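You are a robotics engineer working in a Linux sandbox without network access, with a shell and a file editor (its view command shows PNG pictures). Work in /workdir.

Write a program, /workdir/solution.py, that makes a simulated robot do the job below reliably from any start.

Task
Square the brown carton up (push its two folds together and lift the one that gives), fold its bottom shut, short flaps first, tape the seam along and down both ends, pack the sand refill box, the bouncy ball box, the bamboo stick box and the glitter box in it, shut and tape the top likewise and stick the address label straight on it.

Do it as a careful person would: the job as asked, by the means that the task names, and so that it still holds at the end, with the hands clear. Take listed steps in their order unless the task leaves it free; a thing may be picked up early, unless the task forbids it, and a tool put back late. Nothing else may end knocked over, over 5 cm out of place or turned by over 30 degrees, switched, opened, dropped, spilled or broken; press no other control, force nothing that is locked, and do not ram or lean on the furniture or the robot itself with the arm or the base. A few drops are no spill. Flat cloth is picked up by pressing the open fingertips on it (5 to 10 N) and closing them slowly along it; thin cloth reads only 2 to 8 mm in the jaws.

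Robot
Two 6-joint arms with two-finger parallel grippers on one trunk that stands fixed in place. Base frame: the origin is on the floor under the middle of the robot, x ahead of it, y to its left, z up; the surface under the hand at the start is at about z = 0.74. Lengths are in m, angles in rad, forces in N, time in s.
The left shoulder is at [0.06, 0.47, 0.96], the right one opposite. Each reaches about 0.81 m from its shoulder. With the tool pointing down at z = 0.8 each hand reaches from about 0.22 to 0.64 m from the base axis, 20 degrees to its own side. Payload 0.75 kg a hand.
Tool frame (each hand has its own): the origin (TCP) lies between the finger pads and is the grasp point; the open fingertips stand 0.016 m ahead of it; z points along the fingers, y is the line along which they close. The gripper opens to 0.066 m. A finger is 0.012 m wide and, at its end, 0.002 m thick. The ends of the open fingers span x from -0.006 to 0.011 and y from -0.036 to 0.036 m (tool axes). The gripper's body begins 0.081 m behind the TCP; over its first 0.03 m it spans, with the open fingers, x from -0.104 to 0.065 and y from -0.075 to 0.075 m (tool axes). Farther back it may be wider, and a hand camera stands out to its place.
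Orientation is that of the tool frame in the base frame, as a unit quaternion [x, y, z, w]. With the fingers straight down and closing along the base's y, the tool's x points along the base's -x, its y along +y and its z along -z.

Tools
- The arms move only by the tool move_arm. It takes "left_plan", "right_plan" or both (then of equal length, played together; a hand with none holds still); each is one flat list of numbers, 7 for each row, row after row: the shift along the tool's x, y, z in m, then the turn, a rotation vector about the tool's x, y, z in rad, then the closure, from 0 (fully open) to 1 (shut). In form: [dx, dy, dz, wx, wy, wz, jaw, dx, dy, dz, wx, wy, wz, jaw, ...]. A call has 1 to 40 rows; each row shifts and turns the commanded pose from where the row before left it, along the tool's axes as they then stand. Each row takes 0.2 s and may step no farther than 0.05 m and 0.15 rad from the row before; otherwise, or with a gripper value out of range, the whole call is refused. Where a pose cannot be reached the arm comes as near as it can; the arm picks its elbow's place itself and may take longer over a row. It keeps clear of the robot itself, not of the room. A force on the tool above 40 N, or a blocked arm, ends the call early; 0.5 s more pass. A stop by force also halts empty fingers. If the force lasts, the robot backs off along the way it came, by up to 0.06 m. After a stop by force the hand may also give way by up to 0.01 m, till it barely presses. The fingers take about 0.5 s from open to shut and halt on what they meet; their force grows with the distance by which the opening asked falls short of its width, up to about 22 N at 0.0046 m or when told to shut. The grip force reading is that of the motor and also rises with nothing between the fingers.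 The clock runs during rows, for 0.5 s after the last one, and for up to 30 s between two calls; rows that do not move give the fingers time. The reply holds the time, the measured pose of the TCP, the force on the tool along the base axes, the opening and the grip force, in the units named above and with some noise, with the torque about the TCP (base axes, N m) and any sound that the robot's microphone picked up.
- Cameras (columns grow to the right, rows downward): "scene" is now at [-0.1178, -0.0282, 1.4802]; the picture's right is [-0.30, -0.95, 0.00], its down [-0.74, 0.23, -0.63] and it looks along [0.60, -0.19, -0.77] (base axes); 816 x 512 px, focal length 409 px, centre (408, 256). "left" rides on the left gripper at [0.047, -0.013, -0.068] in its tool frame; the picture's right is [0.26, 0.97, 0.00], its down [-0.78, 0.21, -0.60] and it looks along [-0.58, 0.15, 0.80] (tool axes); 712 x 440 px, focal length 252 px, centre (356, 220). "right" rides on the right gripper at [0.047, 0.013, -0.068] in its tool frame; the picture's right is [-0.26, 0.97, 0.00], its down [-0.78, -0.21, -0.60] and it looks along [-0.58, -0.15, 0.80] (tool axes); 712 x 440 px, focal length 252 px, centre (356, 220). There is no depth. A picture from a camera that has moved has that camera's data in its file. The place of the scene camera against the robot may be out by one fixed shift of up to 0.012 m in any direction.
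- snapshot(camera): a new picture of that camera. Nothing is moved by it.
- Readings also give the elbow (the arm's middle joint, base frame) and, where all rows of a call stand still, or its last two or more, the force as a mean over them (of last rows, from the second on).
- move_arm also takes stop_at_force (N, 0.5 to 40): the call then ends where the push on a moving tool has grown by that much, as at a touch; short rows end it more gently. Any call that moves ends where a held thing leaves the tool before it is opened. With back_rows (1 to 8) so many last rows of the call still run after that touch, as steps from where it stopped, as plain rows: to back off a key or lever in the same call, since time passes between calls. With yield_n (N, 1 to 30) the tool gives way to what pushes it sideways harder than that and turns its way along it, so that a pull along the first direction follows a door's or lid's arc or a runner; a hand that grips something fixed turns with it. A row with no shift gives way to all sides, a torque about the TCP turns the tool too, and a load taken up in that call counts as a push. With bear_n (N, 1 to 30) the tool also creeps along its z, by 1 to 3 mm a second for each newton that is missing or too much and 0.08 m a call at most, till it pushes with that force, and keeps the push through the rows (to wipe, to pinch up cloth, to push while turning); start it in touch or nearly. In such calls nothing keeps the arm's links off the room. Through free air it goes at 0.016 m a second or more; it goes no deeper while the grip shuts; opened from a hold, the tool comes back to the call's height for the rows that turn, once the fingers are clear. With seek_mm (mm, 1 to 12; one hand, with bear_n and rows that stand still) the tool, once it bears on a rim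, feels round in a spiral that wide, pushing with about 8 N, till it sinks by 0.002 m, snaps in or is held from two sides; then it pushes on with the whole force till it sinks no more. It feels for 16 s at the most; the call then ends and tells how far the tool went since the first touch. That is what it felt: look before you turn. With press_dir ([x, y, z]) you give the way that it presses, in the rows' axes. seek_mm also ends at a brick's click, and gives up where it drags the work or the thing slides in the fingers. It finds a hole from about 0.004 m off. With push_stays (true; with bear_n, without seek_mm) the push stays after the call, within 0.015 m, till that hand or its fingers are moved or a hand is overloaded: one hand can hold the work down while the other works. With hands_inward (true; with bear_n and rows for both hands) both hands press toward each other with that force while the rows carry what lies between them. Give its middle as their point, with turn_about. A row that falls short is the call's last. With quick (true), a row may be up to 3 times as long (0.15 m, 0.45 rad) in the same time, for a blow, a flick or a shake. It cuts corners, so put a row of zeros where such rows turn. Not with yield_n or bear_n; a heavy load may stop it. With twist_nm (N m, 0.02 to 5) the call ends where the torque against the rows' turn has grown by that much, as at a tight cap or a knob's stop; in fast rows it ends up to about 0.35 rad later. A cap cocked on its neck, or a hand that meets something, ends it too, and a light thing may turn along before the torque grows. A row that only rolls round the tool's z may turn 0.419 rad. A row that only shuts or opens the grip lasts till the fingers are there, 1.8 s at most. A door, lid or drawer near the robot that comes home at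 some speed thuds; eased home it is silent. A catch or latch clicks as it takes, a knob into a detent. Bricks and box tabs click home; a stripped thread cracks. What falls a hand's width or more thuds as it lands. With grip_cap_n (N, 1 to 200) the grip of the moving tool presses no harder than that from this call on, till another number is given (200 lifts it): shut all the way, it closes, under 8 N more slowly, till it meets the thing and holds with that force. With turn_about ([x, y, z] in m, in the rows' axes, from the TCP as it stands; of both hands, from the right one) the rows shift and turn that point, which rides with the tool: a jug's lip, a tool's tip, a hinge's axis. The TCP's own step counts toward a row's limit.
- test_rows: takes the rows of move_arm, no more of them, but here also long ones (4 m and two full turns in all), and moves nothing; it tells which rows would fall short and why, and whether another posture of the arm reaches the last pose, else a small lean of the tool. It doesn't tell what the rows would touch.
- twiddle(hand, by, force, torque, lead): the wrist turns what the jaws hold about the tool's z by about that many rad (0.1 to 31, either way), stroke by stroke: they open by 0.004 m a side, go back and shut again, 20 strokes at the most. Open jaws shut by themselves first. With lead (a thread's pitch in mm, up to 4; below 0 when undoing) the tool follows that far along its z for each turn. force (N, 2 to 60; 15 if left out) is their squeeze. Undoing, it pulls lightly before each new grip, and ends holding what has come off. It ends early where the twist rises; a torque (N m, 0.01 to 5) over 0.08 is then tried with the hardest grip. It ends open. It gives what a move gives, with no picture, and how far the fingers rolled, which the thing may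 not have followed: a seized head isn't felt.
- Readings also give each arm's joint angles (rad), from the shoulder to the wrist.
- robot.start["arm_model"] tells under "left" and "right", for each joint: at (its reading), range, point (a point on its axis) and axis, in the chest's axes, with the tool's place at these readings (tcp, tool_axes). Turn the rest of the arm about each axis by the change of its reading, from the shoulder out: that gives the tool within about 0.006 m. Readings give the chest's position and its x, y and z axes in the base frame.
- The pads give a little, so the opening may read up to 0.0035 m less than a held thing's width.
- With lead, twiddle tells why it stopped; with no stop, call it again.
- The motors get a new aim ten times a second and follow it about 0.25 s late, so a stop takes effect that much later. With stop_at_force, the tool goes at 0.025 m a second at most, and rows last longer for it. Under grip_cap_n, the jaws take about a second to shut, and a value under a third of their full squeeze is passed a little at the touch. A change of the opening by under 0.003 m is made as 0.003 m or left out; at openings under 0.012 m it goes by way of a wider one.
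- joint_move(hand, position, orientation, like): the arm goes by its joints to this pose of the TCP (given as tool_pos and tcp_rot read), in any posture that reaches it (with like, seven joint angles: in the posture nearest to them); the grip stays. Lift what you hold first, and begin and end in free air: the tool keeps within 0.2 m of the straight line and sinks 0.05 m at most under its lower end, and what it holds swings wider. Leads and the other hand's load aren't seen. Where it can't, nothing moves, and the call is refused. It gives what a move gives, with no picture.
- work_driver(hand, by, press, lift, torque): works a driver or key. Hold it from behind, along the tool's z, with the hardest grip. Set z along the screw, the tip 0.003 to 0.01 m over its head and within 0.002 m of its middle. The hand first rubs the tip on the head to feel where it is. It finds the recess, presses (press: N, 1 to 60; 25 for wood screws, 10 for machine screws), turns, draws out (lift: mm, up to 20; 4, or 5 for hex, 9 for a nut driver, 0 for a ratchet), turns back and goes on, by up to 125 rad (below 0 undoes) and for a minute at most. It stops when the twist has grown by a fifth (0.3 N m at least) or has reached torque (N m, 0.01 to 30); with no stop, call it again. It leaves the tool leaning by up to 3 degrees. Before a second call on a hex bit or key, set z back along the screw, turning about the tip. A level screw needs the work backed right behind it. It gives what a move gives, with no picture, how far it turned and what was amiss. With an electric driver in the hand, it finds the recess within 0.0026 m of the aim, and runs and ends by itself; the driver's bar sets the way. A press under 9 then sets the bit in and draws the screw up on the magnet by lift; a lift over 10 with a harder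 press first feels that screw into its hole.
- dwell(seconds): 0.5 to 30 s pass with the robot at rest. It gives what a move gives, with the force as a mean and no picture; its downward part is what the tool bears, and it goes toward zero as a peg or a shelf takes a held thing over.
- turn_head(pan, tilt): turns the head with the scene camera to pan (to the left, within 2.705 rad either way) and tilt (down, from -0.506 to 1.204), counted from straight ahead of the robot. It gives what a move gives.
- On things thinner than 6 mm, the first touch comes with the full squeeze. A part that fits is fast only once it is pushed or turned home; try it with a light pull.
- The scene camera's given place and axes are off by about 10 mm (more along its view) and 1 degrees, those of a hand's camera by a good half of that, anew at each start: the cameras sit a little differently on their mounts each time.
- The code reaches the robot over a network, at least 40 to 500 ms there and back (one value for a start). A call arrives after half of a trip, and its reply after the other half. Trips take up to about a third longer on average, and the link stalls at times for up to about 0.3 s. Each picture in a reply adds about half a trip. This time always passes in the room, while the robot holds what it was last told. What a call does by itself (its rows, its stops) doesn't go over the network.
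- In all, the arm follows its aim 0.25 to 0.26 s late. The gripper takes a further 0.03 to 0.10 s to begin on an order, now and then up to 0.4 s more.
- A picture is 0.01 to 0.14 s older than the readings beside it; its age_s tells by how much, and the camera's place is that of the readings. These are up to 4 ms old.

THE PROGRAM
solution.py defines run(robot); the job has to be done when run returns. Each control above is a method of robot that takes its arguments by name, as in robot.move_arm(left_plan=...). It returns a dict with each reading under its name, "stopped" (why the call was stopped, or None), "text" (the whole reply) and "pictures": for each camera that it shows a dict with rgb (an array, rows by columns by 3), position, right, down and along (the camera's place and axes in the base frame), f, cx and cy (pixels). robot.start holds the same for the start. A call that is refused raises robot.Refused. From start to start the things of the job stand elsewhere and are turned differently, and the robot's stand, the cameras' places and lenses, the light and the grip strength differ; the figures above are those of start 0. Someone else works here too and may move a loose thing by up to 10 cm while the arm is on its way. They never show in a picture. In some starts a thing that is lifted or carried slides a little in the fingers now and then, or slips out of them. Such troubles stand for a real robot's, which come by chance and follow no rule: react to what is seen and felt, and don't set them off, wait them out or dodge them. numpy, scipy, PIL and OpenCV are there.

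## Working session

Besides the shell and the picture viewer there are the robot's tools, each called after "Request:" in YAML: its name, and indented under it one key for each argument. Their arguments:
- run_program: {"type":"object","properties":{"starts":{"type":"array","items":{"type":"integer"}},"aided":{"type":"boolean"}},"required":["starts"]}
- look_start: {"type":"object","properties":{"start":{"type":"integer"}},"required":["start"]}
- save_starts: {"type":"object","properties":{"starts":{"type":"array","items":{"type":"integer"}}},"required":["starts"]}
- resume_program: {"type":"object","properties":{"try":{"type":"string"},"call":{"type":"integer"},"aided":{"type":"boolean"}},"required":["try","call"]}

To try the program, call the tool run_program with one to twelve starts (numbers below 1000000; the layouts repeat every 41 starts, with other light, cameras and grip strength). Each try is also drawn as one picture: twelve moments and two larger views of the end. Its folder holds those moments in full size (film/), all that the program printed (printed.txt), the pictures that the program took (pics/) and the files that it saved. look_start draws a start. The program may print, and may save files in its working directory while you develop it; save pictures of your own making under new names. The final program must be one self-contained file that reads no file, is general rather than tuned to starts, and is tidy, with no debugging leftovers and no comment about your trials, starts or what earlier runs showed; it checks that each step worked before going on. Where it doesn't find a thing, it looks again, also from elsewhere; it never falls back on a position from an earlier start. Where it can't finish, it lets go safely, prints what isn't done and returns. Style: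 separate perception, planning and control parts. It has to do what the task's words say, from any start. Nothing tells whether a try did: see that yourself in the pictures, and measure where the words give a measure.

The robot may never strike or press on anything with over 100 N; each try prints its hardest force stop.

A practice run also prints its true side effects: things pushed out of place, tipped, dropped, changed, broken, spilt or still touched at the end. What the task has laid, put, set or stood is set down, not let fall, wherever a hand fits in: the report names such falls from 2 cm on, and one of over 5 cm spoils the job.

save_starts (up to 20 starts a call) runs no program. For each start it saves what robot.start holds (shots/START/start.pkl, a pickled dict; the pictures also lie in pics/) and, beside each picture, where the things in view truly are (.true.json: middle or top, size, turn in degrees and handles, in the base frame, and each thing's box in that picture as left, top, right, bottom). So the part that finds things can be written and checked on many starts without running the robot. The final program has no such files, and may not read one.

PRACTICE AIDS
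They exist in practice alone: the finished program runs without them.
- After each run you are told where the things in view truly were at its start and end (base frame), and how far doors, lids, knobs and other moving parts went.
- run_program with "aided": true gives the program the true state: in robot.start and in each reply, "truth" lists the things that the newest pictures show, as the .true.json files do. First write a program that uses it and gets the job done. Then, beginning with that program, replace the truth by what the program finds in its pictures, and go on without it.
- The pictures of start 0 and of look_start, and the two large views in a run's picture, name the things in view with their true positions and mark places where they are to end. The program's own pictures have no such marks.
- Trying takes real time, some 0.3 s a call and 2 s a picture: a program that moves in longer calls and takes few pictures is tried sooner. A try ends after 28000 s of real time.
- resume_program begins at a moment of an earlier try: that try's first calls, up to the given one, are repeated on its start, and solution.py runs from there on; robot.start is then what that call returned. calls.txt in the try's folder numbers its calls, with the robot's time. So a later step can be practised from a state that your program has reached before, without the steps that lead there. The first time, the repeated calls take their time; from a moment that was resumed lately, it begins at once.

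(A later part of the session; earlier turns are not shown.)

```bash
cd /workdir; cat src/ctl.py
```

```text
# ----------------------------------------------------------------- control

ROW_SHIFT, ROW_TURN, ROWS_PER_CALL = 0.048, 0.145, 40


def read_pose(reading, hand):
    return pose(reading[hand + "_tool_pos"], Rotation.from_quat(reading[hand + "_tcp_rot"]).as_matrix())


class Arm:
    """One arm: its calibration, and the lead that its commands need to make up for joint friction."""

    def __init__(self, hand, reading):
        self.hand = hand
        self.offset = np.zeros(6)
        self.command = read_pose(reading, hand)
        self.aim = joints_of(reading, hand)
        self.side = np.zeros(6)
        self.bias = np.zeros(6)
        self.load = None
        self.jaw = 0.0 if reading[hand + "_opening"] > 0.06 else 1.0

    def lag(self, q, side):
        """Reading minus command of each joint when it has last moved to the given side."""
        T, elbow, wrist, _ = chain(self.hand, q)
        out = rot_z(q[0])[:, 0]
        moment = 9.81 * out @ (0.775 * elbow + 1.125 * wrist + 0.07 * T[:3, 2] - 1.9 * SHOULDER[self.hand])
        rising = vec(-3.5, -18 + 1.2 * moment, -10, -1, 0, -4)
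        falling = vec(2.5, 4.3 * moment - 1, 4.5, 7, 9, 3.5)
        return 0.0005 * ((1 + side) * rising + (1 - side) * falling) + self.bias

    def lead(self, q):
        """The pose to command so that the joints truly come to q."""
        self.side = np.clip(self.side + (q - self.aim) / 0.002, -1, 1)
        self.aim = q
        return forward(self.hand, q - self.offset - self.lag(q, self.side))


class Rig:
    """Both arms, moved by true poses in the base frame."""

    def __init__(self, robot):
        self.robot = robot
        self.reading = robot.start if "left_tool_pos" in robot.start else robot.dwell(seconds=0.5)
        self.arms = {h: Arm(h, self.reading) for h in HANDS}
        self.sounds = ""

    def joints(self, hand):
        return joints_of(self.reading, hand) + self.arms[hand].offset

    def pose(self, hand):
        """Where the tool truly is."""
        q = joints_of(self.reading, hand)
        return read_pose(self.reading, hand) @ inv(forward(hand, q)) @ forward(hand, self.joints(hand))

    def aim(self, hand):
        """Where the tool was last sent."""
        return forward(hand, self.arms[hand].aim)

    def force(self, hand):
        return np.array(self.reading[hand + "_force"])

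    def opening(self, hand):
        return self.reading[hand + "_opening"]

    def listen(self):
        """What was heard since this was last asked."""
        heard, self.sounds = self.sounds, ""
        return heard

    def wait(self, seconds):
        self.reading = self.robot.dwell(seconds=seconds)

    def set_offset(self, hand, offset):
        arm = self.arms[hand]
        arm.aim, arm.offset = arm.aim + offset - arm.offset, np.array(offset)

    def solve(self, hand, poses):
        """Joint angles along a run of poses."""
        q, out = self.arms[hand].aim, []
        for T in poses:
            q = inverse(hand, T, q, margin=0.0)
            if q is None:
                raise Trouble(f"the {hand} hand cannot reach {np.round(T[:3, 3], 2)}")
            out.append(q)
        return out

    def sweep(self, hand, *goals):
        """Joint angles along straight lines in joint space through the goals."""
        q, out = self.arms[hand].aim, []
        for goal in goals:
            if np.abs(goal - q).max() < 1e-4 and out:
                continue
            fine = [forward(hand, q + (goal - q) * s) for s in np.linspace(0, 1, 13)]
            widest = np.max([gap(A, B) for A, B in zip(fine, fine[1:])], axis=0) * 12
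            n = int(np.ceil(max(widest[0] / 0.042, widest[1] / 0.135, np.abs(goal - q).max() / 0.2, 1)))
            out += [q + (goal - q) * (i + 1) / n for i in range(n)]
            q = goal
        return out

    def play(self, left=None, right=None, persist=False):
        """Run joint paths, both together. Returns why the run was stopped, or None.

        A run goes on where bare fingers have only slid off something; with `persist` also after a stop by force.
        """
        paths = {h: list(p) for h, p in zip(HANDS, (left, right)) if p is not None}
        n = max(map(len, paths.values()))
        last, rows = {h: self.arms[h].command for h in paths}, []
        for i in range(n):
            goal = {h: self.arms[h].lead(p[min(i, len(p) - 1)]) for h, p in paths.items()}
            parts = max(len(steps(last[h], goal[h], ROW_SHIFT, ROW_TURN)) for h in paths)
            rows += [{h: blend(last[h], goal[h], (k + 1) / parts) for h in paths} for k in range(parts)]
            last = goal
        for _ in range(3):
            stopped, rows = self._run(rows)
            bare = stopped and "left the tool" in stopped and all(self.arms[h].load is None for h in paths)
            if not (bare or persist and stopped and "force" in stopped):
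                break
            parts = max(len(steps(self.arms[h].command, rows[0][h], 0.012, 0.06)) for h in paths)
            rows = [{h: blend(self.arms[h].command, rows[0][h], (k + 1) / parts) for h in paths} for k in range(parts)] + rows[1:]
        if not stopped:
            for hand, path in paths.items():
                self.arms[hand].aim = path[-1]
        return stopped

    def _run(self, rows):
        """Why the rows were stopped, if they were, and those that are left."""
        for i in range(0, len(rows), ROWS_PER_CALL):
            stopped = self._call(rows[i:i + ROWS_PER_CALL])
            if stopped:
                row = re.search(r"row (\d+)", stopped)
                return stopped, rows[min(i + (int(row[1]) - 1 if row else 0), len(rows) - 1):]
        return None, []

    def _call(self, rows):
        plans, moved = {}, list(rows[0])
        for hand in moved:
            arm, plan = self.arms[hand], []
            for row in rows:
                step = inv(arm.command) @ row[hand]
                plan += [*step[:3, 3], *turn_of(step[:3, :3]), arm.jaw]
                arm.command = row[hand]
            plans[hand + "_plan"] = [float(v) for v in plan]
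        self.reading = self.robot.move_arm(**plans)
        self.sounds += "".join(line for line in self.reading["text"].splitlines() if "heard" in line)
        stopped = self.reading["stopped"]
        behind = np.max([gap(read_pose(self.reading, h), self.arms[h].command) for h in moved], axis=0)
        if not stopped and (behind[0] > 0.07 or behind[1] > 0.25):
            stopped = "the arm fell short"
        if stopped:
            self._recover(moved)
        return stopped

    def _recover(self, moved):
        """A stop leaves the commands of both arms unknown: send the moved hands to where they are, and the other to its aim."""
        aims = {hand: self.joints(hand) if hand in moved else self.arms[hand].aim for hand in HANDS}
        for hand, arm in self.arms.items():
            arm.command, arm.aim, arm.side = read_pose(self.reading, hand), self.joints(hand), np.zeros(6)
            with suppress(Trouble):
                self.jump(hand, aims[hand])

    def go(self, left=None, right=None, shift=0.03, angle=0.12, persist=False):
        """Move in straight lines to a pose, or through a list of poses; both hands keep in step."""
        runs = {h: [self.aim(h)] + (T if isinstance(T, list) else [T]) for h, T in zip(HANDS, (left, right)) if T is not None}
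        poses = {h: [] for h in runs}
        for i in range(1, min(map(len, runs.values()))):
            n = max(len(steps(run[i - 1], run[i], shift, angle)) for run in runs.values())
            for h, run in runs.items():
                poses[h] += [blend(run[i - 1], run[i], (k + 1) / n) for k in range(n)]
        return self.play(**{h: self.solve(h, run) for h, run in poses.items()}, persist=persist)

    def travel(self, blocks, left=None, right=None):
        """Take the arms to the given joint angles by ways that keep clear of the obstacles and of each other."""
        now, failure = {h: self.arms[h].aim for h in HANDS}, None
        goals = {h: q for h, q in zip(HANDS, (left, right)) if q is not None and np.abs(q - now[h]).max() > 1e-3}
        for order in (list(goals), list(goals)[::-1]):
            stand, ways = dict(now), {}
            try:
                for hand in order:
                    other = HANDS[hand == "left"]
                    ways[hand] = free_way(hand, now[hand], goals[hand], blocks,
                                          arm_balls(other, stand[other], self.arms[other].load), self.arms[hand].load)
                    stand[hand] = goals[hand]
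                break
            except Trouble as why:
                ways, failure = None, why
        if ways is None:
            raise failure
        if len(ways) == 2 and all(now[h][4] * goals[h][4] > 0 for h in HANDS):
            paths = {h: self.sweep(h, *ways[h][1:]) for h in HANDS}
            together = [[arm_balls(h, paths[h][min(i, len(paths[h]) - 1)], self.arms[h].load) for h in HANDS]
                        for i in range(max(map(len, paths.values())))]
            if min(separation(*pair) for pair in together) > min(0.03, separation(*together[-1]) - 0.005):
                return self._unhindered(self.play(**paths))
        for hand, corners in ways.items():
            if corners[0][4] * corners[-1][4] < 0:
                self._unhindered(self.play(**{hand: self.sweep(hand, *corners[1:3])}))
                self.jump(hand, corners[3])
                corners = corners[3:]
            self._unhindered(self.play(**{hand: self.sweep(hand, *corners[1:])}))

    @staticmethod
    def _unhindered(stopped):
        if stopped:
            raise Trouble("an arm was stopped on its way")

    def begin(self, blocks, work_blocks, options, goals):
        """Choose each hand's best option (key, poses), travel to its first pose and return the keys.

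        `goals` holds joint angles for a hand that has no options.
        """
        keys, goals = {}, dict(goals)
        for hand, own in options.items():
            merit, keys[hand], goals[hand] = choose(hand, own, work_blocks, self.arms[hand].aim)
            if merit <= -0.25:
                raise Trouble(f"the {hand} hand cannot get at its work")
        self.travel(blocks, **goals)
        return keys

    def press(self, hand, poses, point, force):
        """Follow a close run of poses while a point of the tool pushes with a force, or with one for each pose."""
        forces = np.broadcast_to(force, (len(poses), 3))
        return self.play(**{hand: [pushing(hand, q, point, f) for q, f in zip(self.solve(hand, poses), forces)]})

    def jump(self, hand, q):
        """Let the robot take the arm by its joints to q, also into another posture."""
        arm = self.arms[hand]
        before, T = (arm.aim, arm.side), arm.lead(q)
        like = np.insert((q - arm.offset) * JOINT_SIGN[hand], 2, 0.0)
        try:
            self.reading = self.robot.joint_move(hand=hand, position=T[:3, 3].tolist(), like=like.tolist(),
                                                 orientation=Rotation.from_matrix(T[:3, :3]).as_quat().tolist())
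        except self.robot.Refused as why:
            arm.aim, arm.side = before
            raise Trouble(f"the {hand} arm cannot change its posture: {why}")
        arm.command = read_pose(self.reading, hand) if self.reading["stopped"] else T

    def settle(self, *hands, within=0.0015, tries=2):
        """In free air, bring the hands onto their aims and learn what the joints lag."""
        for _ in range(tries):
            paths = {}
            for hand in hands:
                arm, q = self.arms[hand], self.joints(hand)
                if np.dot(gap(self.pose(hand), self.aim(hand)), (1, 0.05)) > within:
                    miss = arm.aim - q
                    arm.bias = np.clip(arm.bias - 0.7 * miss * (np.abs(arm.side) > 0.9), -0.012, 0.012)
                    arm.side = np.where(np.abs(miss) > 0.0015, np.sign(miss), arm.side)
                    paths[hand] = [arm.aim]
            if not paths:
                return
            self.play(**paths)

    def grip(self, left=None, right=None):
        """Set the fingers' opening in m and wait for them."""
        paths = {}
        for hand, width in zip(HANDS, (left, right)):
            if width is not None:
                self.set_jaw(hand, width)
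                paths[hand] = [self.arms[hand].aim] * 2
        return self.play(**paths)

    def set_jaw(self, hand, width):
        """Set the fingers' opening in m for the next move."""
        self.arms[hand].jaw = float(np.clip(1 - width / JAW_SPAN, 0, 1))
```

```bash
cd /workdir; cat src/job.py
```

```text
# --------------------------------------------------------------- the job

def near(A, B, distance=0.02, angle=0.2):
    d, a = gap(A, B)
    return d < distance and a < angle


class Job:
    def __init__(self, robot):
        self.rig, self.room = Rig(robot), Room()
        self.eyes, self.troubles = Eyes(robot, self.rig, self.room), (Trouble, robot.Refused)
        self.gun_home, self.gun_away, self.gun_grip = None, False, None
        self.floors, self.pinch = {1: 0.0, -1: 0.0}, None

    def steps(self):
        def shutting(end):
            return [(f"fold the {end}'s short flaps", self.fold_short_flaps), (f"fold the {end}'s long flaps", self.fold_long_flaps),
                    (f"tape the {end}", self.tape), ("put the tape gun back", self.return_gun)]

        return [("look round", self.look_round), ("make room", self.park_boxes), ("square the carton up", self.square_up),
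                ("stand the carton up", self.stand_up), *shutting("bottom"), ("turn the carton over", self.turn_over),
                ("spread the top flaps", self.spread_flaps), ("pack the boxes", self.pack), *shutting("top"),
                ("stick the label on", self.label), ("take the hands away", self.stand_back)]

    def attempt(self, step):
        """Do a step, afresh if it goes wrong. Returns why it could not be done, or None."""
        failure = None
        for _ in range(4):
            try:
                return step()
            except self.troubles as why:
                failure = why
            self.let_go()
        return failure

    def let_go(self):
        """Put the gun back, free the hands and look at the things anew."""
        rig = self.rig
        with suppress(*self.troubles):
            if self.gun_grip is not None:
                self.put_gun_back()
        for hand in HANDS:
            with suppress(*self.troubles):
                if rig.arms[hand].load is None:
                    rig.grip(**{hand: max(rig.opening(hand), 0.03)})
                    rig.go(**{hand: lifted(backed(rig.aim(hand), 0.04), 0.02)}, shift=0.015)
        with suppress(*self.troubles):
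            self.stand_back()
            self.eyes.everything()

    # moving up to the work

    def stand_back(self):
        self.rig.travel(self.room.blocks(), **{hand: aside(self.rig.arms[hand].aim) for hand in HANDS})

    def reach(self, touching, stay=False, **options):
        """Go to the best of each hand's options; a hand without any stands back, unless it is to stay."""
        rest = {} if stay else {hand: aside(self.rig.arms[hand].aim) for hand in HANDS if hand not in options}
        return self.rig.begin(self.room.blocks(), self.room.blocks(*touching), options, rest)

    def reach_carton(self, options_for, touching=("carton",)):
        """Bring the hands before the carton as it is now. Returns the carton and the keys of the chosen options."""
        for _ in range(4):
            planned = self.room.carton
            keys = self.reach(touching, **options_for(planned))
            carton = self.eyes.carton()
            if near(carton.frame, planned.frame):
                return carton, keys
        raise Trouble("the carton does not keep its place")

    def reach_runs(self, runs_for, touching=("carton",)):
        def options_for(carton):
            return {hand: [(None, run)] for hand, run in zip(HANDS, runs_for(carton)) if run}
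        return self.reach_carton(options_for, touching)[0]

    def look_round(self):
        self.eyes.survey(self.stand_back)

    # the boxes

    def move_box(self, name, hands, grips_of, spots, touching=(), rise=0.08):
        """Carry a box to one of the spots and set it down; True if it was held all the way."""
        rig, room = self.rig, self.room
        for _ in range(5):
            box = room.boxes[name]
            merit, hand, grip, held, spot = plan_transfer(box, hands, list(grips_of(box)), spots,
                                                          room.blocks(name, "table"), room.blocks(name, *touching))
            if merit <= 0.1:
                self.nudge_box(name, list(grips_of(box)), spots)
                continue
            rig.set_jaw(hand, JAW_SPAN)
            self.reach((name, "table"), **{hand: [(None, [lifted(box.frame @ grip, 0.06), box.frame @ grip])]})
            seen = self.eyes.box(name)
            if near(seen.frame, box.frame):
                break
        else:
            raise Trouble(f"the {name} does not keep its place")
        taken = seen.frame @ grip
        rig.go(**{hand: lifted(taken, 0.026)})
        rig.settle(hand)
        rig.go(**{hand: taken}, shift=0.015)
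        rig.grip(**{hand: 0})
        rig.go(**{hand: lifted(taken, 0.06)})

        def holding():
            return abs(rig.opening(hand) - box.size[1]) < 0.008

        put = lifted(spot, box.size[2] / 2) @ held
        try:
            if holding():
                del room.boxes[name]
                rig.arms[hand].load = balls_in_hand(held, box_balls(box))
                self.reach(touching, stay=True, **{hand: [(None, [lifted(put, rise), put])]})
                rig.go(**{hand: lifted(put, 0.015)})
                rig.settle(hand)
        except Trouble:
            if holding():
                raise
        finally:
            room.boxes[name] = box
        carried = holding()
        if carried:
            rig.go(**{hand: lifted(put, 0.001)}, shift=0.007)
            room.boxes[name] = Box(put @ inv(held), box.size)
            rig.grip(**{hand: box.size[1] + 0.012})
            rig.go(**{hand: lifted(put, rise)})
        rig.arms[hand].load = None
        return carried

    def nudge_box(self, name, grips, spots):
        """Slide a box with the fingertips to where it can be gripped."""
        rig, room, box = self.rig, self.room, self.room.boxes[name]
        shifts = sorted((vec(x, y, 0) for x, y in product((-0.03, -0.06, -0.09, 0), (0, 0.04, -0.04, 0.08, -0.08))), key=np.linalg.norm)
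        merit, shift = best_place(partial(nudge_merit, room, name, grips, spots), shifts[1:], 0.6)
        if merit <= 0.1:
            raise Trouble(f"the {name} is out of reach")
        options = list(nudge_runs(box, shift))
        hand = max(HANDS, key=lambda h: choose(h, options, room.blocks(name))[0])
        rig.set_jaw(hand, 0)
        run = self.reach((name,), **{hand: options})[hand]
        if near(self.eyes.box(name).frame, box.frame, 0.008):
            rig.go(**{hand: backed(run[0], 0.008)})
            rig.settle(hand)
            rig.press(hand, run[:1] * 2 + run, vec(0, 0, TIP), -6 * EZ)
            rig.go(**{hand: [lifted(run[-1], 0.012), lifted(run[-1], 0.06)]})
            room.boxes[name] = Box(shifted(box.frame, shift), box.size)
            self.eyes.box(name)

    def park_boxes(self):
        """Set the boxes on the robot's stand, out of the carton's way."""
        room, grips_of = self.room, partial(box_grips, leans=(0, 15, -15, 30, -30), rolls=(0, 14, -14))
        for _ in range(10):
            waiting = [name for name, box in room.boxes.items() if box.frame[2, 3] < STAND]
            if not waiting:
                return
            free = sorted(PARKING, key=lambda spot: any(gap(spot, box.frame)[0] < 0.07 for box in room.boxes.values()))
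            spots = [free[0], free[0] @ level(0, 0, 0, np.pi)]
            name = max(waiting, key=lambda n: plan_transfer(room.boxes[n], HANDS, list(grips_of(room.boxes[n])), spots,
                                                            room.blocks(n, "table"), room.blocks(n))[0])
            if not self.move_box(name, HANDS, grips_of, spots, rise=0.05):
                self.stand_back()
                self.eyes.box(name)
        raise Trouble("the boxes cannot be held")

    def pack(self):
        room, floors = self.room, self.floors
        for name, end in [stack for stack in STACKS if stack[0] in room.boxes]:
            for _ in range(4):
                spot = room.carton.frame @ level(end * 0.046, 0, 2 * BOARD - HIGH + floors[end], np.pi * (end < 0))
                grips_of = lambda box: box_grips(box, leans=(-14,))
                carried = self.move_box(name, ("right",), grips_of, [spot], ("carton", "table", *BOX_SIZES), rise=0.16 - floors[end])
                if carried and self.eyes.shows(name, room.boxes[name]):
                    break
                self.stand_back()
                if room.carton.contains(self.eyes.box(name).frame[:3, 3]):
                    break
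            else:
                raise Trouble(f"the {name} cannot be held")
            floors[end] += room.boxes.pop(name).size[2]
            self.eyes.carton()

    # squaring up

    def place_flat(self):
        """Slide the flat carton to where both hands can get at its folds."""
        rig, room = self.rig, self.room
        merit_of = partial(squeeze_merit, room)
        if merit_of(room.carton.ground()) >= 0.35:
            return
        best, goal = best_place(merit_of, places_round(SQUEEZING_PLACE, TABLE, (0.02, 0.025, 8)), 0.65)
        for _ in range(7):
            start = room.carton.ground()
            if merit_of(start) >= min(0.35, best - 0.15):
                return
            way, blocks = [start] + through(drag_way(room, start, goal), 0.02, 0.08), room.blocks("carton", "table")
            parts = [(hand, list(drag_runs(way[:max(2, int(share * len(way)))]))) for share in (1, 0.6, 0.3) for hand in HANDS[::-1]]
            hand, options = best_place(lambda part: choose(*part, blocks)[0], parts, 0.4)[1]
            rig.set_jaw(hand, JAW_SPAN)
            run = self.reach(("carton", "table"), **{hand: options})[hand]
            if not near(self.eyes.carton().ground(), start):
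                continue
            rig.go(**{hand: lifted(run[0], 0.008)})
            rig.press(hand, run[:1] * 2 + run, vec(0, 0, TIP), -9 * EZ)
            rig.go(**{hand: [lifted(run[-1], 0.012), lifted(run[-1], 0.07)]})
            room.carton = Carton.lying_on(run[-1] @ inv(run[0]) @ start, room.carton.skew)
            self.eyes.carton()

    def squeeze(self, higher):
        """Push the folds together and lift the right one. Returns how much higher to push if it has to be done again."""
        rig = self.rig
        rig.set_jaw("left", JAW_SPAN)
        rig.set_jaw("right", JAW_SPAN)
        ground = self.reach_runs(lambda c: squeeze_runs(c.ground()), ("carton", "table")).ground()
        left, right = partial(poke, ground, "left"), partial(poke, ground, "right")

        def tips():
            return [apply(inv(ground) @ rig.pose(hand), (-0.006, 0, TIP)) for hand in HANDS]

        rig.go(left=left(0.11, 0.012), right=right(-0.254, 0.016))
        rig.settle(*HANDS)
        rig.go(left=left(0.11, -0.0045), right=right(-0.254, 0), shift=0.006)
        low, high = tips()[0][2] - 0.0055, tips()[1][2] + 0.005 + higher
        rig.go(left=left(0.11, low), right=right(-0.254, high))
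        rig.settle("right", within=0.001)
        for k in range(7):
            y = -0.212 + 0.006 * k
            rig.go(left=left(0.102 - 0.002 * k, low), right=right(y, high), shift=0.008)
            if max(np.linalg.norm(rig.force(hand)) for hand in HANDS) > 27:
                break
        began = tips()[1][1]

        def rising(skew, share):
            return right(began + 2 * WIDE * (1 - np.cos(rad(skew))) + share * (y - began),
                         high + 2 * WIDE * np.sin(rad(skew)) - 0.005)

        rig.go(right=[rising(*k) for k in ((4, 1), (8, 1), (14, 0.95), (22, 0.85), (30, 0.7))], shift=0.004)
        stop = tips()[0][1]
        try:
            correction = -0.0015 * (self.eyes.carton(skews=(2, 18, 32, 46), least=0.6).skew < rad(15))
        except Trouble:
            correction = 0.002  # both layers have come up together
            rig.go(right=[rising(22, 0.5), rising(8, 0.2), rising(2, 0), right(-0.26, 0.01)], shift=0.008)
        if correction:
            rig.go(left=left(stop + 0.02, 0.04), right=right(-0.26, 0.08))
            self.eyes.carton(skews=(2, 18, 32, 46))
            return correction
        ground = ground @ pose((0, stop - WALL, 0))
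        for skew in (48, 60, 70, 78):
            rig.go(left=poke(ground, "left", WALL - 0.004, low - 0.001, 17 + 0.46 * (skew - 30)),
                   right=bend(ground, skew, -0.009), shift=0.012)
        rig.go(right=[bend(ground, 60, 0.005), bend(ground, 45, 0.02)])
        rig.go(left=poke(ground, "left", WALL + 0.025, 0.03, 35))
        self.eyes.carton(skews=(2, 18, 32, 46))
        return 0.0

    def bend_over(self, seconds):
        """Bend the carton beyond square, so that it springs back to square."""
        rig = self.rig
        rig.set_jaw("left", JAW_SPAN)
        rig.set_jaw("right", ASTRIDE)
        carton, keys = self.reach_carton(lambda c: bending_options(c.ground(), deg(c.skew)), ("carton", "table"))
        ground, first = carton.ground(), deg(carton.skew)
        stop, astride = partial(stop_at_fold, ground), partial(straddle, ground, keys["right"])

        def swing(skews, *pushes):
            """Take the fold through the skews while pushing along the end wall."""
            forces = [push * ground[:3, :3] @ rot_x(-rad(skew)) @ EY
                      for skew, push in zip(skews, np.interp(skews, np.sort(skews[[0, -1]]), pushes))]
            rig.press("right", [astride(skew) for skew in skews], vec(0, 0, TIP), forces)

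        rig.go(left=stop(0, 0.012), right=backed(astride(first), 0.012))
        rig.settle(*HANDS)
        rig.go(left=stop(-0.001, -0.001), right=astride(first), shift=0.006)
        swing(np.linspace(first, 60, 8), 4, 9)
        swing(np.linspace(60, 93, 8), 9, 10)
        rig.go(left=[stop(0.02, 0.015), stop(0.05, 0.03), stop(0.13, 0.07)])
        swing(np.linspace(93, OVER_BENT, 10), 10, 7)
        rig.wait(seconds)
        swing(np.linspace(OVER_BENT, 88, 10), 0, 5)
        rig.go(right=backed(astride(84), 0.04), shift=0.012)
        self.room.carton = Carton.lying_on(ground, rad(88))
        self.eyes.carton(skews=(40, 72, 88, 104))

    def square_up(self):
        higher = 0.0
        for _ in range(5):
            if self.room.carton.skew > rad(12):
                break
            self.place_flat()
            higher += self.squeeze(higher)
            higher = higher if abs(higher) < 0.0042 else -0.4 * higher
        for seconds in (18, 15, 30):
            if not rad(12) < self.room.carton.skew < rad(81):
                break
            self.bend_over(seconds)
        if self.room.carton.skew < rad(74):
            raise Trouble("the carton does not come square")

    # carrying the carton

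    def carry(self, clamps_for):
        rig = self.rig
        rig.set_jaw("left", JAW_SPAN)
        rig.set_jaw("right", JAW_SPAN)
        planned = {}

        def options_for(carton):
            planned.update(clamps_for(carton))
            return planned

        carton, keys = self.reach_carton(options_for, ("carton", "table"))
        fresh = clamps_for(carton)
        left, right = (fresh[h][[key for key, _ in planned[h]].index(keys[h])][0] for h in HANDS)
< truncated lines 316-397 >
...AN)
        angles = np.linspace(0, 145 if self.room.carton.frame[2, 3] > ON_BOTTOM + 0.03 else 128, 13)
        for _ in range(3):
            rim = self.reach_runs(lambda c: [[push_short(c.rim(), h, a) for a in (-28, *angles[::3])] for h in HANDS]).rim()
            rig.go(**{h: push_short(rim, h, -15) for h in HANDS})
            rig.settle(*HANDS)
            rig.go(**{h: [push_short(rim, h, a) for a in angles] for h in HANDS}, shift=0.008)
            rig.wait(5)
            rig.go(**{h: [push_short(rim, h, a) for a in (110, 85, 60)] + [lifted(push_short(rim, h, 20), 0.04)] for h in HANDS})
            self.room.carton = self.room.carton.with_flaps(short=70)
            if self.eyes.carton(flaps=SHORT_FLAPS).flaps[0, SHORT_FLAPS].min() > 55:
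                return
        raise Trouble("the short flaps do not stay down")

    def fold_long_flaps(self):
        rig = self.rig
        self.set_for(folding_merit, SHUTTING_PLACE, 0.15)
        rig.set_jaw("left", JAW_SPAN)
        rig.set_jaw("right", JAW_SPAN)

        def options(carton):
            rim, (_, near_angle, _, far_angle) = carton.rim(), carton.flaps[0]
            far, clear = partial(pinch_far, rim), press_short(rim, 35, -0.05)
            return {"left": [(None, [backed(clear, 0.07), clear, press_short(rim, 106), far(far_angle), far(25), far(68),
                                     backed(far(50), 0.06)])],
                    "right": [(yaw, [lifted(hold_shorts(rim, yaw, 50), 0.055), hold_shorts(rim, yaw, 104),
                                     push_near(rim, yaw, near_angle - 25), push_near(rim, yaw, 102)])
                              for yaw in (-6, 6, -15, 15, -25, 25)]}

        carton, keys = self.reach_carton(options)
        rim, (_, near_angle, _, far_angle) = carton.rim(), carton.flaps[0]
        far, own, hold = partial(pinch_far, rim), partial(push_near, rim, keys["right"]), partial(hold_shorts, rim, keys["right"])
        rig.go(left=press_short(rim, 35, -0.05), right=hold(45))
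        rig.settle(*HANDS)
        rig.go(left=[press_short(rim, 60, -0.044), press_short(rim, 85), press_short(rim, 106)], shift=0.008)
        rig.go(right=[hold(a) for a in (60, 75, 90, 104)], shift=0.008)
        rig.go(left=[press_short(rim, 70), far(far_angle)], shift=0.012)
        rig.grip(left=0)
        rig.go(left=[far(a) for a in np.linspace(far_angle, 40, 6)], shift=0.008)
        above, outside = lifted(hold(104), 0.11), own(near_angle - 25)
        rig.go(right=above)
        rig.set_jaw("right", 0)
        rig.go(left=[far(55), far(68), far(68)], right=[lifted(own(near_angle - 25, -0.01), 0.055), lifted(outside, 0.012), outside])
        rig.go(right=[own(a) for a in np.linspace(near_angle, 66, 6)], shift=0.008)
        rig.go(left=[far(58), far(50), far(50)], right=[own(76), own(90), own(102)], shift=0.008)
        rig.wait(3)
        rig.grip(left=0.034)
        rig.go(left=backed(far(46), 0.06))
        rig.go(right=[own(70), own(40), lifted(own(10), 0.02)], shift=0.02)
        self.room.carton = carton.with_flaps(short=84, long=42)
        if self.eyes.carton(flaps=LONG_FLAPS).flaps[0, LONG_FLAPS].min() < 25:
            raise Trouble("the long flaps do not stay down")

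    # taping

    def holds_gun(self):
        return 0.012 < self.rig.opening("right") < 0.034

    def take_gun(self):
        rig, room = self.rig, self.room
        rig.set_jaw("right", JAW_SPAN)
        for _ in range(4):
            planned = room.gun
            kind = self.reach(("gun", "table"), right=gun_options(planned, GUN_GRIP))["right"]
            if near(self.eyes.gun(), planned, angle=0.05):
                break
        else:
            raise Trouble("the tape gun does not keep its place")
        grip, *lifting = (frame @ GUN_GRIP for frame in gun_lifting(room.gun, *kind))
        rig.go(right=over_gun(grip, 0.032))
        rig.settle("right")
        rig.go(right=grip, shift=0.015)
        rig.settle("right")
        rig.grip(right=0)
        if not self.holds_gun():
            raise Trouble("the tape gun is not in the fingers")
        if self.gun_home is None or not (self.gun_away or near(room.gun, self.gun_home, 0.03, 0.35)):
            self.gun_home = room.gun
        self.gun_away = True
        room.gun, self.gun_grip, rig.arms["right"].load = None, GUN_GRIP, balls_in_hand(GUN_GRIP, GUN_BALLS)
        rig.go(right=lifting)

    def put_gun_back(self):
        """Lay the gun where it was taken from; if it has slipped from the fingers, find it."""
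        rig, room = self.rig, self.room
        try:
            if self.holds_gun():
                options = [(run, run[::-1]) for grip in (self.gun_grip, GUN_GRIP) for _, run in gun_options(self.gun_home, grip)]
                away, *lowering = self.reach(("table",), stay=True, right=options)["right"]
                rig.go(right=lowering[-2::-1], shift=0.015)
        except Trouble:
            if self.holds_gun():
                raise
        laid = self.holds_gun()
        room.gun, self.gun_grip, rig.arms["right"].load = self.gun_home, None, None
        if laid:
            rig.grip(right=0.05)
            rig.go(right=away)
        else:
            self.stand_back()
        self.gun_away = not near(self.eyes.gun(), self.gun_home, 0.03, 0.35)

    def return_gun(self):
        for _ in range(3):
            if not self.gun_away:
                return
            if self.gun_grip is None:
                self.take_gun()
            self.put_gun_back()
        if self.gun_away:
            raise Trouble("the tape gun is not back in its place")

    def tape(self):
        rig = self.rig
        self.set_for(taping_merit, TAPING_PLACE, 0.3, spans=(0.012, 0.02, 3), enough=0.7)
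        self.take_gun()
        rig.set_jaw("left", JAW_SPAN)
        rim = self.reach_runs(lambda c: (holding_run(c.rim()), taping_run(c.rim(), GUN_GRIP)), ("carton", "table")).rim()
        self.gun_grip = self.eyes.grip_on_gun(GUN_GRIP)
        if not self.holds_gun() or follow("right", through(taping_run(rim, self.gun_grip)), rig.arms["right"].aim) is None:
            raise Trouble("the tape gun has slipped in the fingers")
        above, touching, down = holding_run(rim)
        rig.go(left=above)
        rig.settle("left")
        rig.go(left=touching, shift=0.01)
        rig.set_jaw("left", 0.05)
        rig.go(left=down, shift=0.006)
        gun = Taping(rig, rim, self.gun_grip)
        gun.up_first_wall()
        gun.onto_top()
        gun.bear(0)
        rig.go(left=hold_longs(rim, 0.05, 0.12))
        rig.set_jaw("left", 0)
        self.room.carton = self.room.carton.with_flaps(90, 90)
        self.reach(("carton",), stay=True, left=[(None, [hold_beside_seam(rim, 0.04), hold_beside_seam(rim, 0)])])
        rig.go(left=hold_beside_seam(rim, 0.003), shift=0.01)
        gun.along_top()
        gun.down_last_wall()
        gun.tear_off()
        gun.bear(0)
        rig.go(left=hold_beside_seam(rim, 0.08))
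        if self.eyes.carton(flaps=LONG_FLAPS).flaps[0, LONG_FLAPS].min() < 62 or not gun.whole:
            raise Trouble("the tape does not hold in one strip")

    # the label

    def peel_label(self):
        rig, room = self.rig, self.room
        for _ in range(4):
            planned = room.feeder
            self.set_for(labelling_merit, LABELLING_PLACE, 0.35, spans=(0.02, 0.02, 10))
            rig.arms["left"].load = None
            rig.set_jaw("left", 0.03)
            yaw, pitch, flip = self.reach(("feeder",), left=peeling_options(room, room.carton.rim()))["left"]
            if near(self.eyes.feeder(), planned):
                break
        else:
            raise Trouble("the label feeder does not keep its place")
        run = peeling_run(room.feeder, yaw, pitch, flip)
        rig.go(left=run[1])
        rig.settle("left")
        rig.go(left=run[2], shift=0.007)
        rig.grip(left=0)
        self.pinch = yaw, flip
        rig.go(left=run[3:], shift=0.012)

    def lay_label(self, rim, run):
        """Lower the label, press its free end down, and draw the finger from under the other end."""
        rig = self.rig
        rig.go(left=run[0])
        rig.settle(*HANDS)
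        rig.go(left=run[1:], shift=0.006)
        poses, forces = dabbing(rim, (-0.036, -0.018, 0.0))
        rig.go(right=poses[0])
        rig.press("right", poses[:-2], vec(0, 0, TIP), forces[:-2])
        rig.arms["left"].load = None
        rig.grip(left=0.013)
        rig.go(left=[shifted(run[-1], rim[:3, :3] @ (0.03, 0, 0.002)), backed(run[-1], 0.1)], shift=0.01)
        rig.press("right", poses[-2:], vec(0, 0, TIP), forces[-2:])

    def smooth_label(self, rim):
        rig, places = self.rig, np.linspace(0.012, 0.06, 5)
        for opening, along in ((0.054, places), (0.02, np.linspace(0.06, -0.048, 10))):
            poses, forces = dabbing(rim, along)
            rig.set_jaw("right", opening)
            rig.go(right=poses[0])
            rig.press("right", poses, vec(0, 0, TIP), forces)
        rig.go(right=dab(rim, -0.05, 0.07))

    def label(self):
        rig = self.rig
        fresh = self.pinch is None or self.eyes.label_waits()
        if fresh:
            self.peel_label()
        yaw, flip = self.pinch
        rig.arms["left"].load = LABEL_BALLS
        rig.set_jaw("left", 0)
        rig.set_jaw("right", 0.054)
        rim = self.reach_runs(lambda c: (laying_run(c.rim(), yaw, flip), [dab(c.rim(), -0.1, 0.06), dab(c.rim(), -0.03, 0)])).rim()
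        turned = self.eyes.label_in_hand(pinching(yaw, flip))
        if turned is None and fresh:
            raise Trouble("the label is not in the fingers")
        self.lay_label(rim, laying_run(rim, yaw - (turned or 0), flip))
        self.smooth_label(rim)
        self.stand_back()
        lies = self.eyes.label_on(self.eyes.carton().rim())
        if lies is None or abs(wrap(yaw_of(lies), np.pi)) > rad(10):
            raise Trouble("the label does not lie straight on the carton")


class Taping:
    """Rolls the held gun over the seam while the left hand holds the carton down.

    Places are the roller's x and z in the rim frame, and the gun's pitch.
    """

    def __init__(self, rig, rim, grip):
        self.rig, self.rim, self.grip = rig, rim, grip
        self.roller = apply(inv(grip), ROLLER)
        self.key, self.trim, self.shift = vec(*TAPE_KEYS[0], 0, 0), vec(0, 0, 0.007), 0.0
        self.brace, self.bearing, self.whole = None, 0.0, True
        self.end = TAPE_DOWN if rim[2, 3] > ON_FLAPS else SECOND_TAPE_DOWN
        rig.listen()

    def where(self):
        return apply(inv(self.rim) @ self.rig.pose("right"), self.roller) - self.shift * EX

    def holding(self, down, against=0.0):
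        return pushing("left", self.brace, (0, 0, TIP), self.rim[:3, :3] @ (-0.7 * against, 0, -down))

    def bear(self, force):
        """Have the left hand bear down with another force."""
        if self.bearing == 0:
            self.brace = self.rig.arms["left"].aim
        self.rig.play(left=[self.holding(f) for f in np.linspace(self.bearing, force, 5)[1:]], persist=True)
        self.bearing = force

    def roll(self, *keys, step=0.006):
        """Move through keys (x, z, pitch, force along x, force along z); returns how often tape was heard to unroll."""
        rig, keys, run = self.rig, [self.key] + [vec(*key) for key in keys], []
        for a, b in zip(keys, keys[1:]):
            n = int(max(1, np.ceil(np.abs((b - a) / (step, step, 5, 2.5, 2.5)).max())))
            run += [a + (b - a) * (i + 1) / n for i in range(n)]
        self.key, rim = keys[-1], self.rim @ pose(self.trim + self.shift * EX)
        way, R = rig.solve("right", [gun_at(rim, *key[:3]) @ self.grip for key in run]), rim[:3, :3]
        rig.play(right=[pushing("right", q, self.roller, R @ (key[3], 0, key[4])) for q, key in zip(way, run)],
                 left=[self.holding(self.bearing, key[3]) for key in run], persist=True)
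        x, z, _, force_x, force_z = self.key
        free = vec(force_x == 0, 1, force_z == 0)
        self.trim = np.clip(self.trim - 0.6 * free * (self.where() - (x, 0, z)), -0.018, 0.018)
        heard = rig.listen()
        self.whole &= "snap" not in heard or x > ON_WALL or (x > 0 and z < -0.03)
        return heard.count("rip")

    def up_first_wall(self):
        self.bear(19)
        self.roll((-0.15, -0.033, CLIMB, 0, 0), step=0.012)
        rips = 0
        for push in (9.5, 12, 15):
            self.roll((-0.126, TAPE_FROM, CLIMB, 0, 0), step=0.012)
            rips += sum(self.roll((-ON_WALL, z, CLIMB, push, 0), step=0.005) for z in (TAPE_FROM, -0.029, -0.016, -0.002))
            self.roll((-ON_WALL, -0.002, CLIMB, 3, 0))
            self.shift += np.clip(self.where()[0] + ON_WALL - 0.002, -0.008, 0.008)
            if rips >= 2:
                return
        if not rips:
            raise Trouble("the tape does not stick")

    def onto_top(self):
        self.roll((-ON_WALL, 0.002, -55, 5, 0), (-ON_WALL, 0.008, -40, 4, 0), (-0.109, 0.019, -18, 1, 0), (-0.1, ON_TOP + 0.005, -10, 0, 0))
        for x in (-0.092, -0.08, -0.066):
            self.roll((x, ON_TOP + 0.005, -3, 0, 0))
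            if self.where()[0] > -0.1:
                self.roll((x + 0.003, ON_TOP, 0, 1, -3), (x + 0.006, ON_TOP, 1, 1, -7.5), (-0.045, ON_TOP, 2, 0, -7.5))
                if self.where()[2] > ON_TOP - 0.01:
                    return
            self.roll((self.where()[0] - 0.003, 0.032, -3, 0, 0))
        raise Trouble("the tape gun does not get onto the top")

    def along_top(self):
        self.bear(8)
        for x, pitch in ((0.0, 8), (0.048, 15), (0.092, 23)):
            behind = self.key
            for push in (8, 10.5):
                if self.roll((x, ON_TOP, pitch, 0, -push), step=0.008) or push > 10:
                    break
                self.roll((behind[0], ON_TOP, behind[2], 0, -3), (behind[0], ON_TOP, behind[2], 0, -10.5), step=0.01)

    def down_last_wall(self):
        self.bear(15)
        self.roll((0.103, ON_TOP, 38, 0, -2), (0.116, 0.014, 53, 0, 0), (0.126, 0.004, 62, 0, 0), (0.126, -0.004, 62, 0, 0))
        rips = 0
        for push in (9, 12):
            self.roll((ON_WALL, -0.004, 62, -push, 0))
            rips += sum(self.roll((ON_WALL, z, 62, -push, 0), step=0.005) for z in (-0.017, -0.03, self.end))
            if rips >= 2:
                return
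            self.roll((ON_WALL, self.end, 62, -2, 0), (ON_WALL, -0.004, 62, -2, 0), step=0.01)
        self.whole &= rips > 0

    def tear_off(self):
        self.roll((0.13, self.key[1], 45, 0, 0), (0.14, self.key[1], 32, 0, 0), (0.16, 0, 30, 0, 0), (0.17, 0.08, 30, 0, 0), step=0.012)


def run(robot):
    job = Job(robot)
    todo = job.steps()
    for i, (name, step) in enumerate(todo):
        failure = job.attempt(step)
        if failure:
            print(f"Stopped, because {failure}. Not done: {', '.join(name for name, _ in todo[i:])}.")
            return
    print("The carton is packed, taped and labelled.")
```

```bash
cd /workdir; cat src/plan.py; ls runs/078_start15 runs/078_start15/film | head -40
```

```text
# -------------------------------------------------- planning: ways of the arms

HAND_BALLS = np.array(
    [[0, s * y, z, r] for s in (1, -1) for y, z, r in ((0.033, 0.012, 0.004), (0.04, -0.03, 0.018), (0.055, -0.10, 0.024))]
    + [[0, 0, 0.012, 0.004], [0, 0, -0.105, 0.03], [0, 0, -0.15, 0.036], [0, 0, -0.2, 0.042],
       [0.05, 0, -0.08, 0.018], [-0.05, 0, -0.105, 0.022], [-0.082, 0, -0.11, 0.028]])
FINGERTIPS, HAND_BODY = [0, 3, 6], [2, 5, 7, 8, 9, 10, 11, 12]
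SINGULAR = 0.22
STIFFNESS = vec(200, 200, 300, 60, 60, 20)


def arm_balls(hand, q, load=None):
    """Balls (x, y, z, radius) that cover the hand, what it holds, and the forearm."""
    T, elbow, wrist, _ = chain(hand, q)
    own = HAND_BALLS if load is None else np.vstack([HAND_BALLS, load])
    forearm = [[*(wrist + (elbow - wrist) * s), 0.04] for s in (0.25, 0.5, 0.75, 1)]
    return np.vstack([np.column_stack([apply(T, own[:, :3]), own[:, 3]]), forearm])


def distances(balls, blocks):
    """The distance of each ball from the nearest obstacle."""
    local = balls[:, :3] @ blocks[:, :3, :3].transpose(0, 2, 1) + blocks[:, None, :3, 3]
    out = np.abs(local) - blocks[:, None, 3, :3]
    return (np.linalg.norm(np.maximum(out, 0), axis=2) + np.minimum(out.max(axis=2), 0)).min(axis=0) - balls[:, 3]


def clearance(points, blocks):
    points = np.reshape(points, (-1, 3))
    return distances(np.column_stack([points, np.zeros(len(points))]), blocks).min()


def separation(a, b):
    return (np.linalg.norm(a[:, None, :3] - b[None, :, :3], axis=2) - a[:, None, 3] - b[None, :, 3]).min()


def ease(way):
    """How well postures keep from the joints' ends, the straight wrist and the stretched elbow: 1 is ample."""
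    q = np.atleast_2d(way)
    return min((q - JOINT_LOW).min() / 0.2, (JOINT_HIGH - q).min() / 0.2, (np.abs(q[:, 4]).min() - 0.15) / 0.2,
               (q[:, 2].min() - 0.5) / 0.5)


def follow(hand, poses, q):
    """Joint angles along a close run of poses, beginning at q; None if the arm cannot follow."""
    way = [q]
    for T in poses:
        q = inverse(hand, T, way[-1])
        if q is None or np.abs(q - way[-1]).max() > 0.8 or q[4] * way[-1][4] < 0:
            return None
        way.append(q)
    return way


def rate(hand, poses, blocks):
    """Merit (1 is ample, 0 is just possible) and first joint angles of each posture that can follow the poses."""
    if not all(postures(hand, T) for T in poses):
        return []
    run, found = through(poses, 0.04, 0.16), []
    for q in postures(hand, poses[0]):
        way = follow(hand, run, q)
        if way is not None:
            balls = np.array([arm_balls(hand, q) for q in way])
            balls[:, FINGERTIPS, 3] -= 0.012
            over_table = (balls[:, HAND_BODY, 2] - balls[:, HAND_BODY, 3]).min() - TABLE
            found.append((min(ease(way), distances(balls.reshape(-1, 4), blocks).min() / 0.02, over_table / 0.012, 1.0), way[0]))
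    return found


def choose(hand, options, blocks, near=None):
    """The best of the options (key, poses), listed by preference, as (merit, key, first joint angles)."""
    best, best_worth = (-np.inf, None, None), -np.inf
    for i, (key, poses) in enumerate(options):
        handicap = 0.5 * i / max(len(options), 8)
        if 1 - handicap <= best_worth:
            break
        for merit, q in rate(hand, poses, blocks):
            detour = 0 if near is None else 0.02 * np.abs(q - near).sum() + 0.1 * (q[4] * near[4] < 0)
            worth = merit - handicap - detour - (merit <= 0)
            if worth > best_worth:
                best, best_worth = (merit, key, q), worth
    return best


def between(corners, step=0.07):
    """Joint angles along straight lines in joint space."""
    return [corners[0]] + [a + (b - a) * s for a, b in zip(corners, corners[1:])
                           for s in np.linspace(0, 1, 2 + int(np.abs(b - a).max() / step))[1:]]


def free_way(hand, start, goal, blocks, other, load=None, wanted=0.025):
    """Corners of a joint path that keeps clear of the obstacles and of the other arm's balls."""
    def room(q):
        balls = arm_balls(hand, q, load)
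        return min(distances(balls, blocks).min(), separation(balls, other) - 0.01)

    def raised(q, by):
        return np.clip(q + by * vec(0, -1, 0.25, 0, 0, 0), JOINT_LOW + 0.05, JOINT_HIGH - 0.05)

    def risen(q, by):
        if by == 0:
            return q
        way = follow(hand, steps(forward(hand, q), shifted(forward(hand, q), by * EZ)), q)
        return way[-1] if way and ease(way[-1]) > 0 else raised(q, 2.2 * by)

    ends = room(start), room(goal)
    best = (-np.inf, None)
    for a, b, c in sorted(product((0, 0.06, 0.14), (0, 0.06, 0.14), (0, 0.3, 0.7)), key=lambda k: np.dot(k, (1, 1, 0.4))):
        first, last = risen(start, a), risen(goal, b)
        middle = [raised((first + last) / 2, c)]
        if start[4] * goal[4] < 0:
            middle = [np.r_[middle[0][:4], (SINGULAR + 0.05) * np.sign(q[4]), middle[0][5]] for q in (start, goal)]
        corners = [start, first, *middle, last, goal]
        way = np.array(between(corners))
        moved = [np.abs(way - q).max(axis=1) for q in (start, goal)]
        needed = np.minimum(wanted, np.minimum(ends[0] + 0.04 * moved[0], ends[1] + 0.04 * moved[1]) - 0.004)
        spare = min(room(q) - n for q, n in zip(way, needed))
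        best = max(best, (spare, corners), key=lambda k: k[0])
        if spare >= 0:
            break
    if best[0] < -0.02:
        raise Trouble(f"there is no free way for the {hand} arm")
    return best[1]


def pushing(hand, q, point, force):
    """The aim with which a point of the tool, held up at posture q, pushes with a force."""
    T, elbow, wrist, joint_axes = chain(hand, q)
    levers = apply(T, point) - np.array([SHOULDER[hand]] * 2 + [elbow] + [wrist] * 3)
    return q + np.cross(joint_axes, levers) @ force / STIFFNESS
runs/078_start15:
calls.txt
film
film.png
log.txt
looks.pkl
pics
printed.txt
solution.py
states.pkl

runs/078_start15/film:
00_0s.png
01_54s.png
02_94s.png
03_132s.png
04_191s.png
05_269s.png
06_326s.png
07_338s.png
08_349s.png
09_351s.png
10_362s.png
11_365s.png
```

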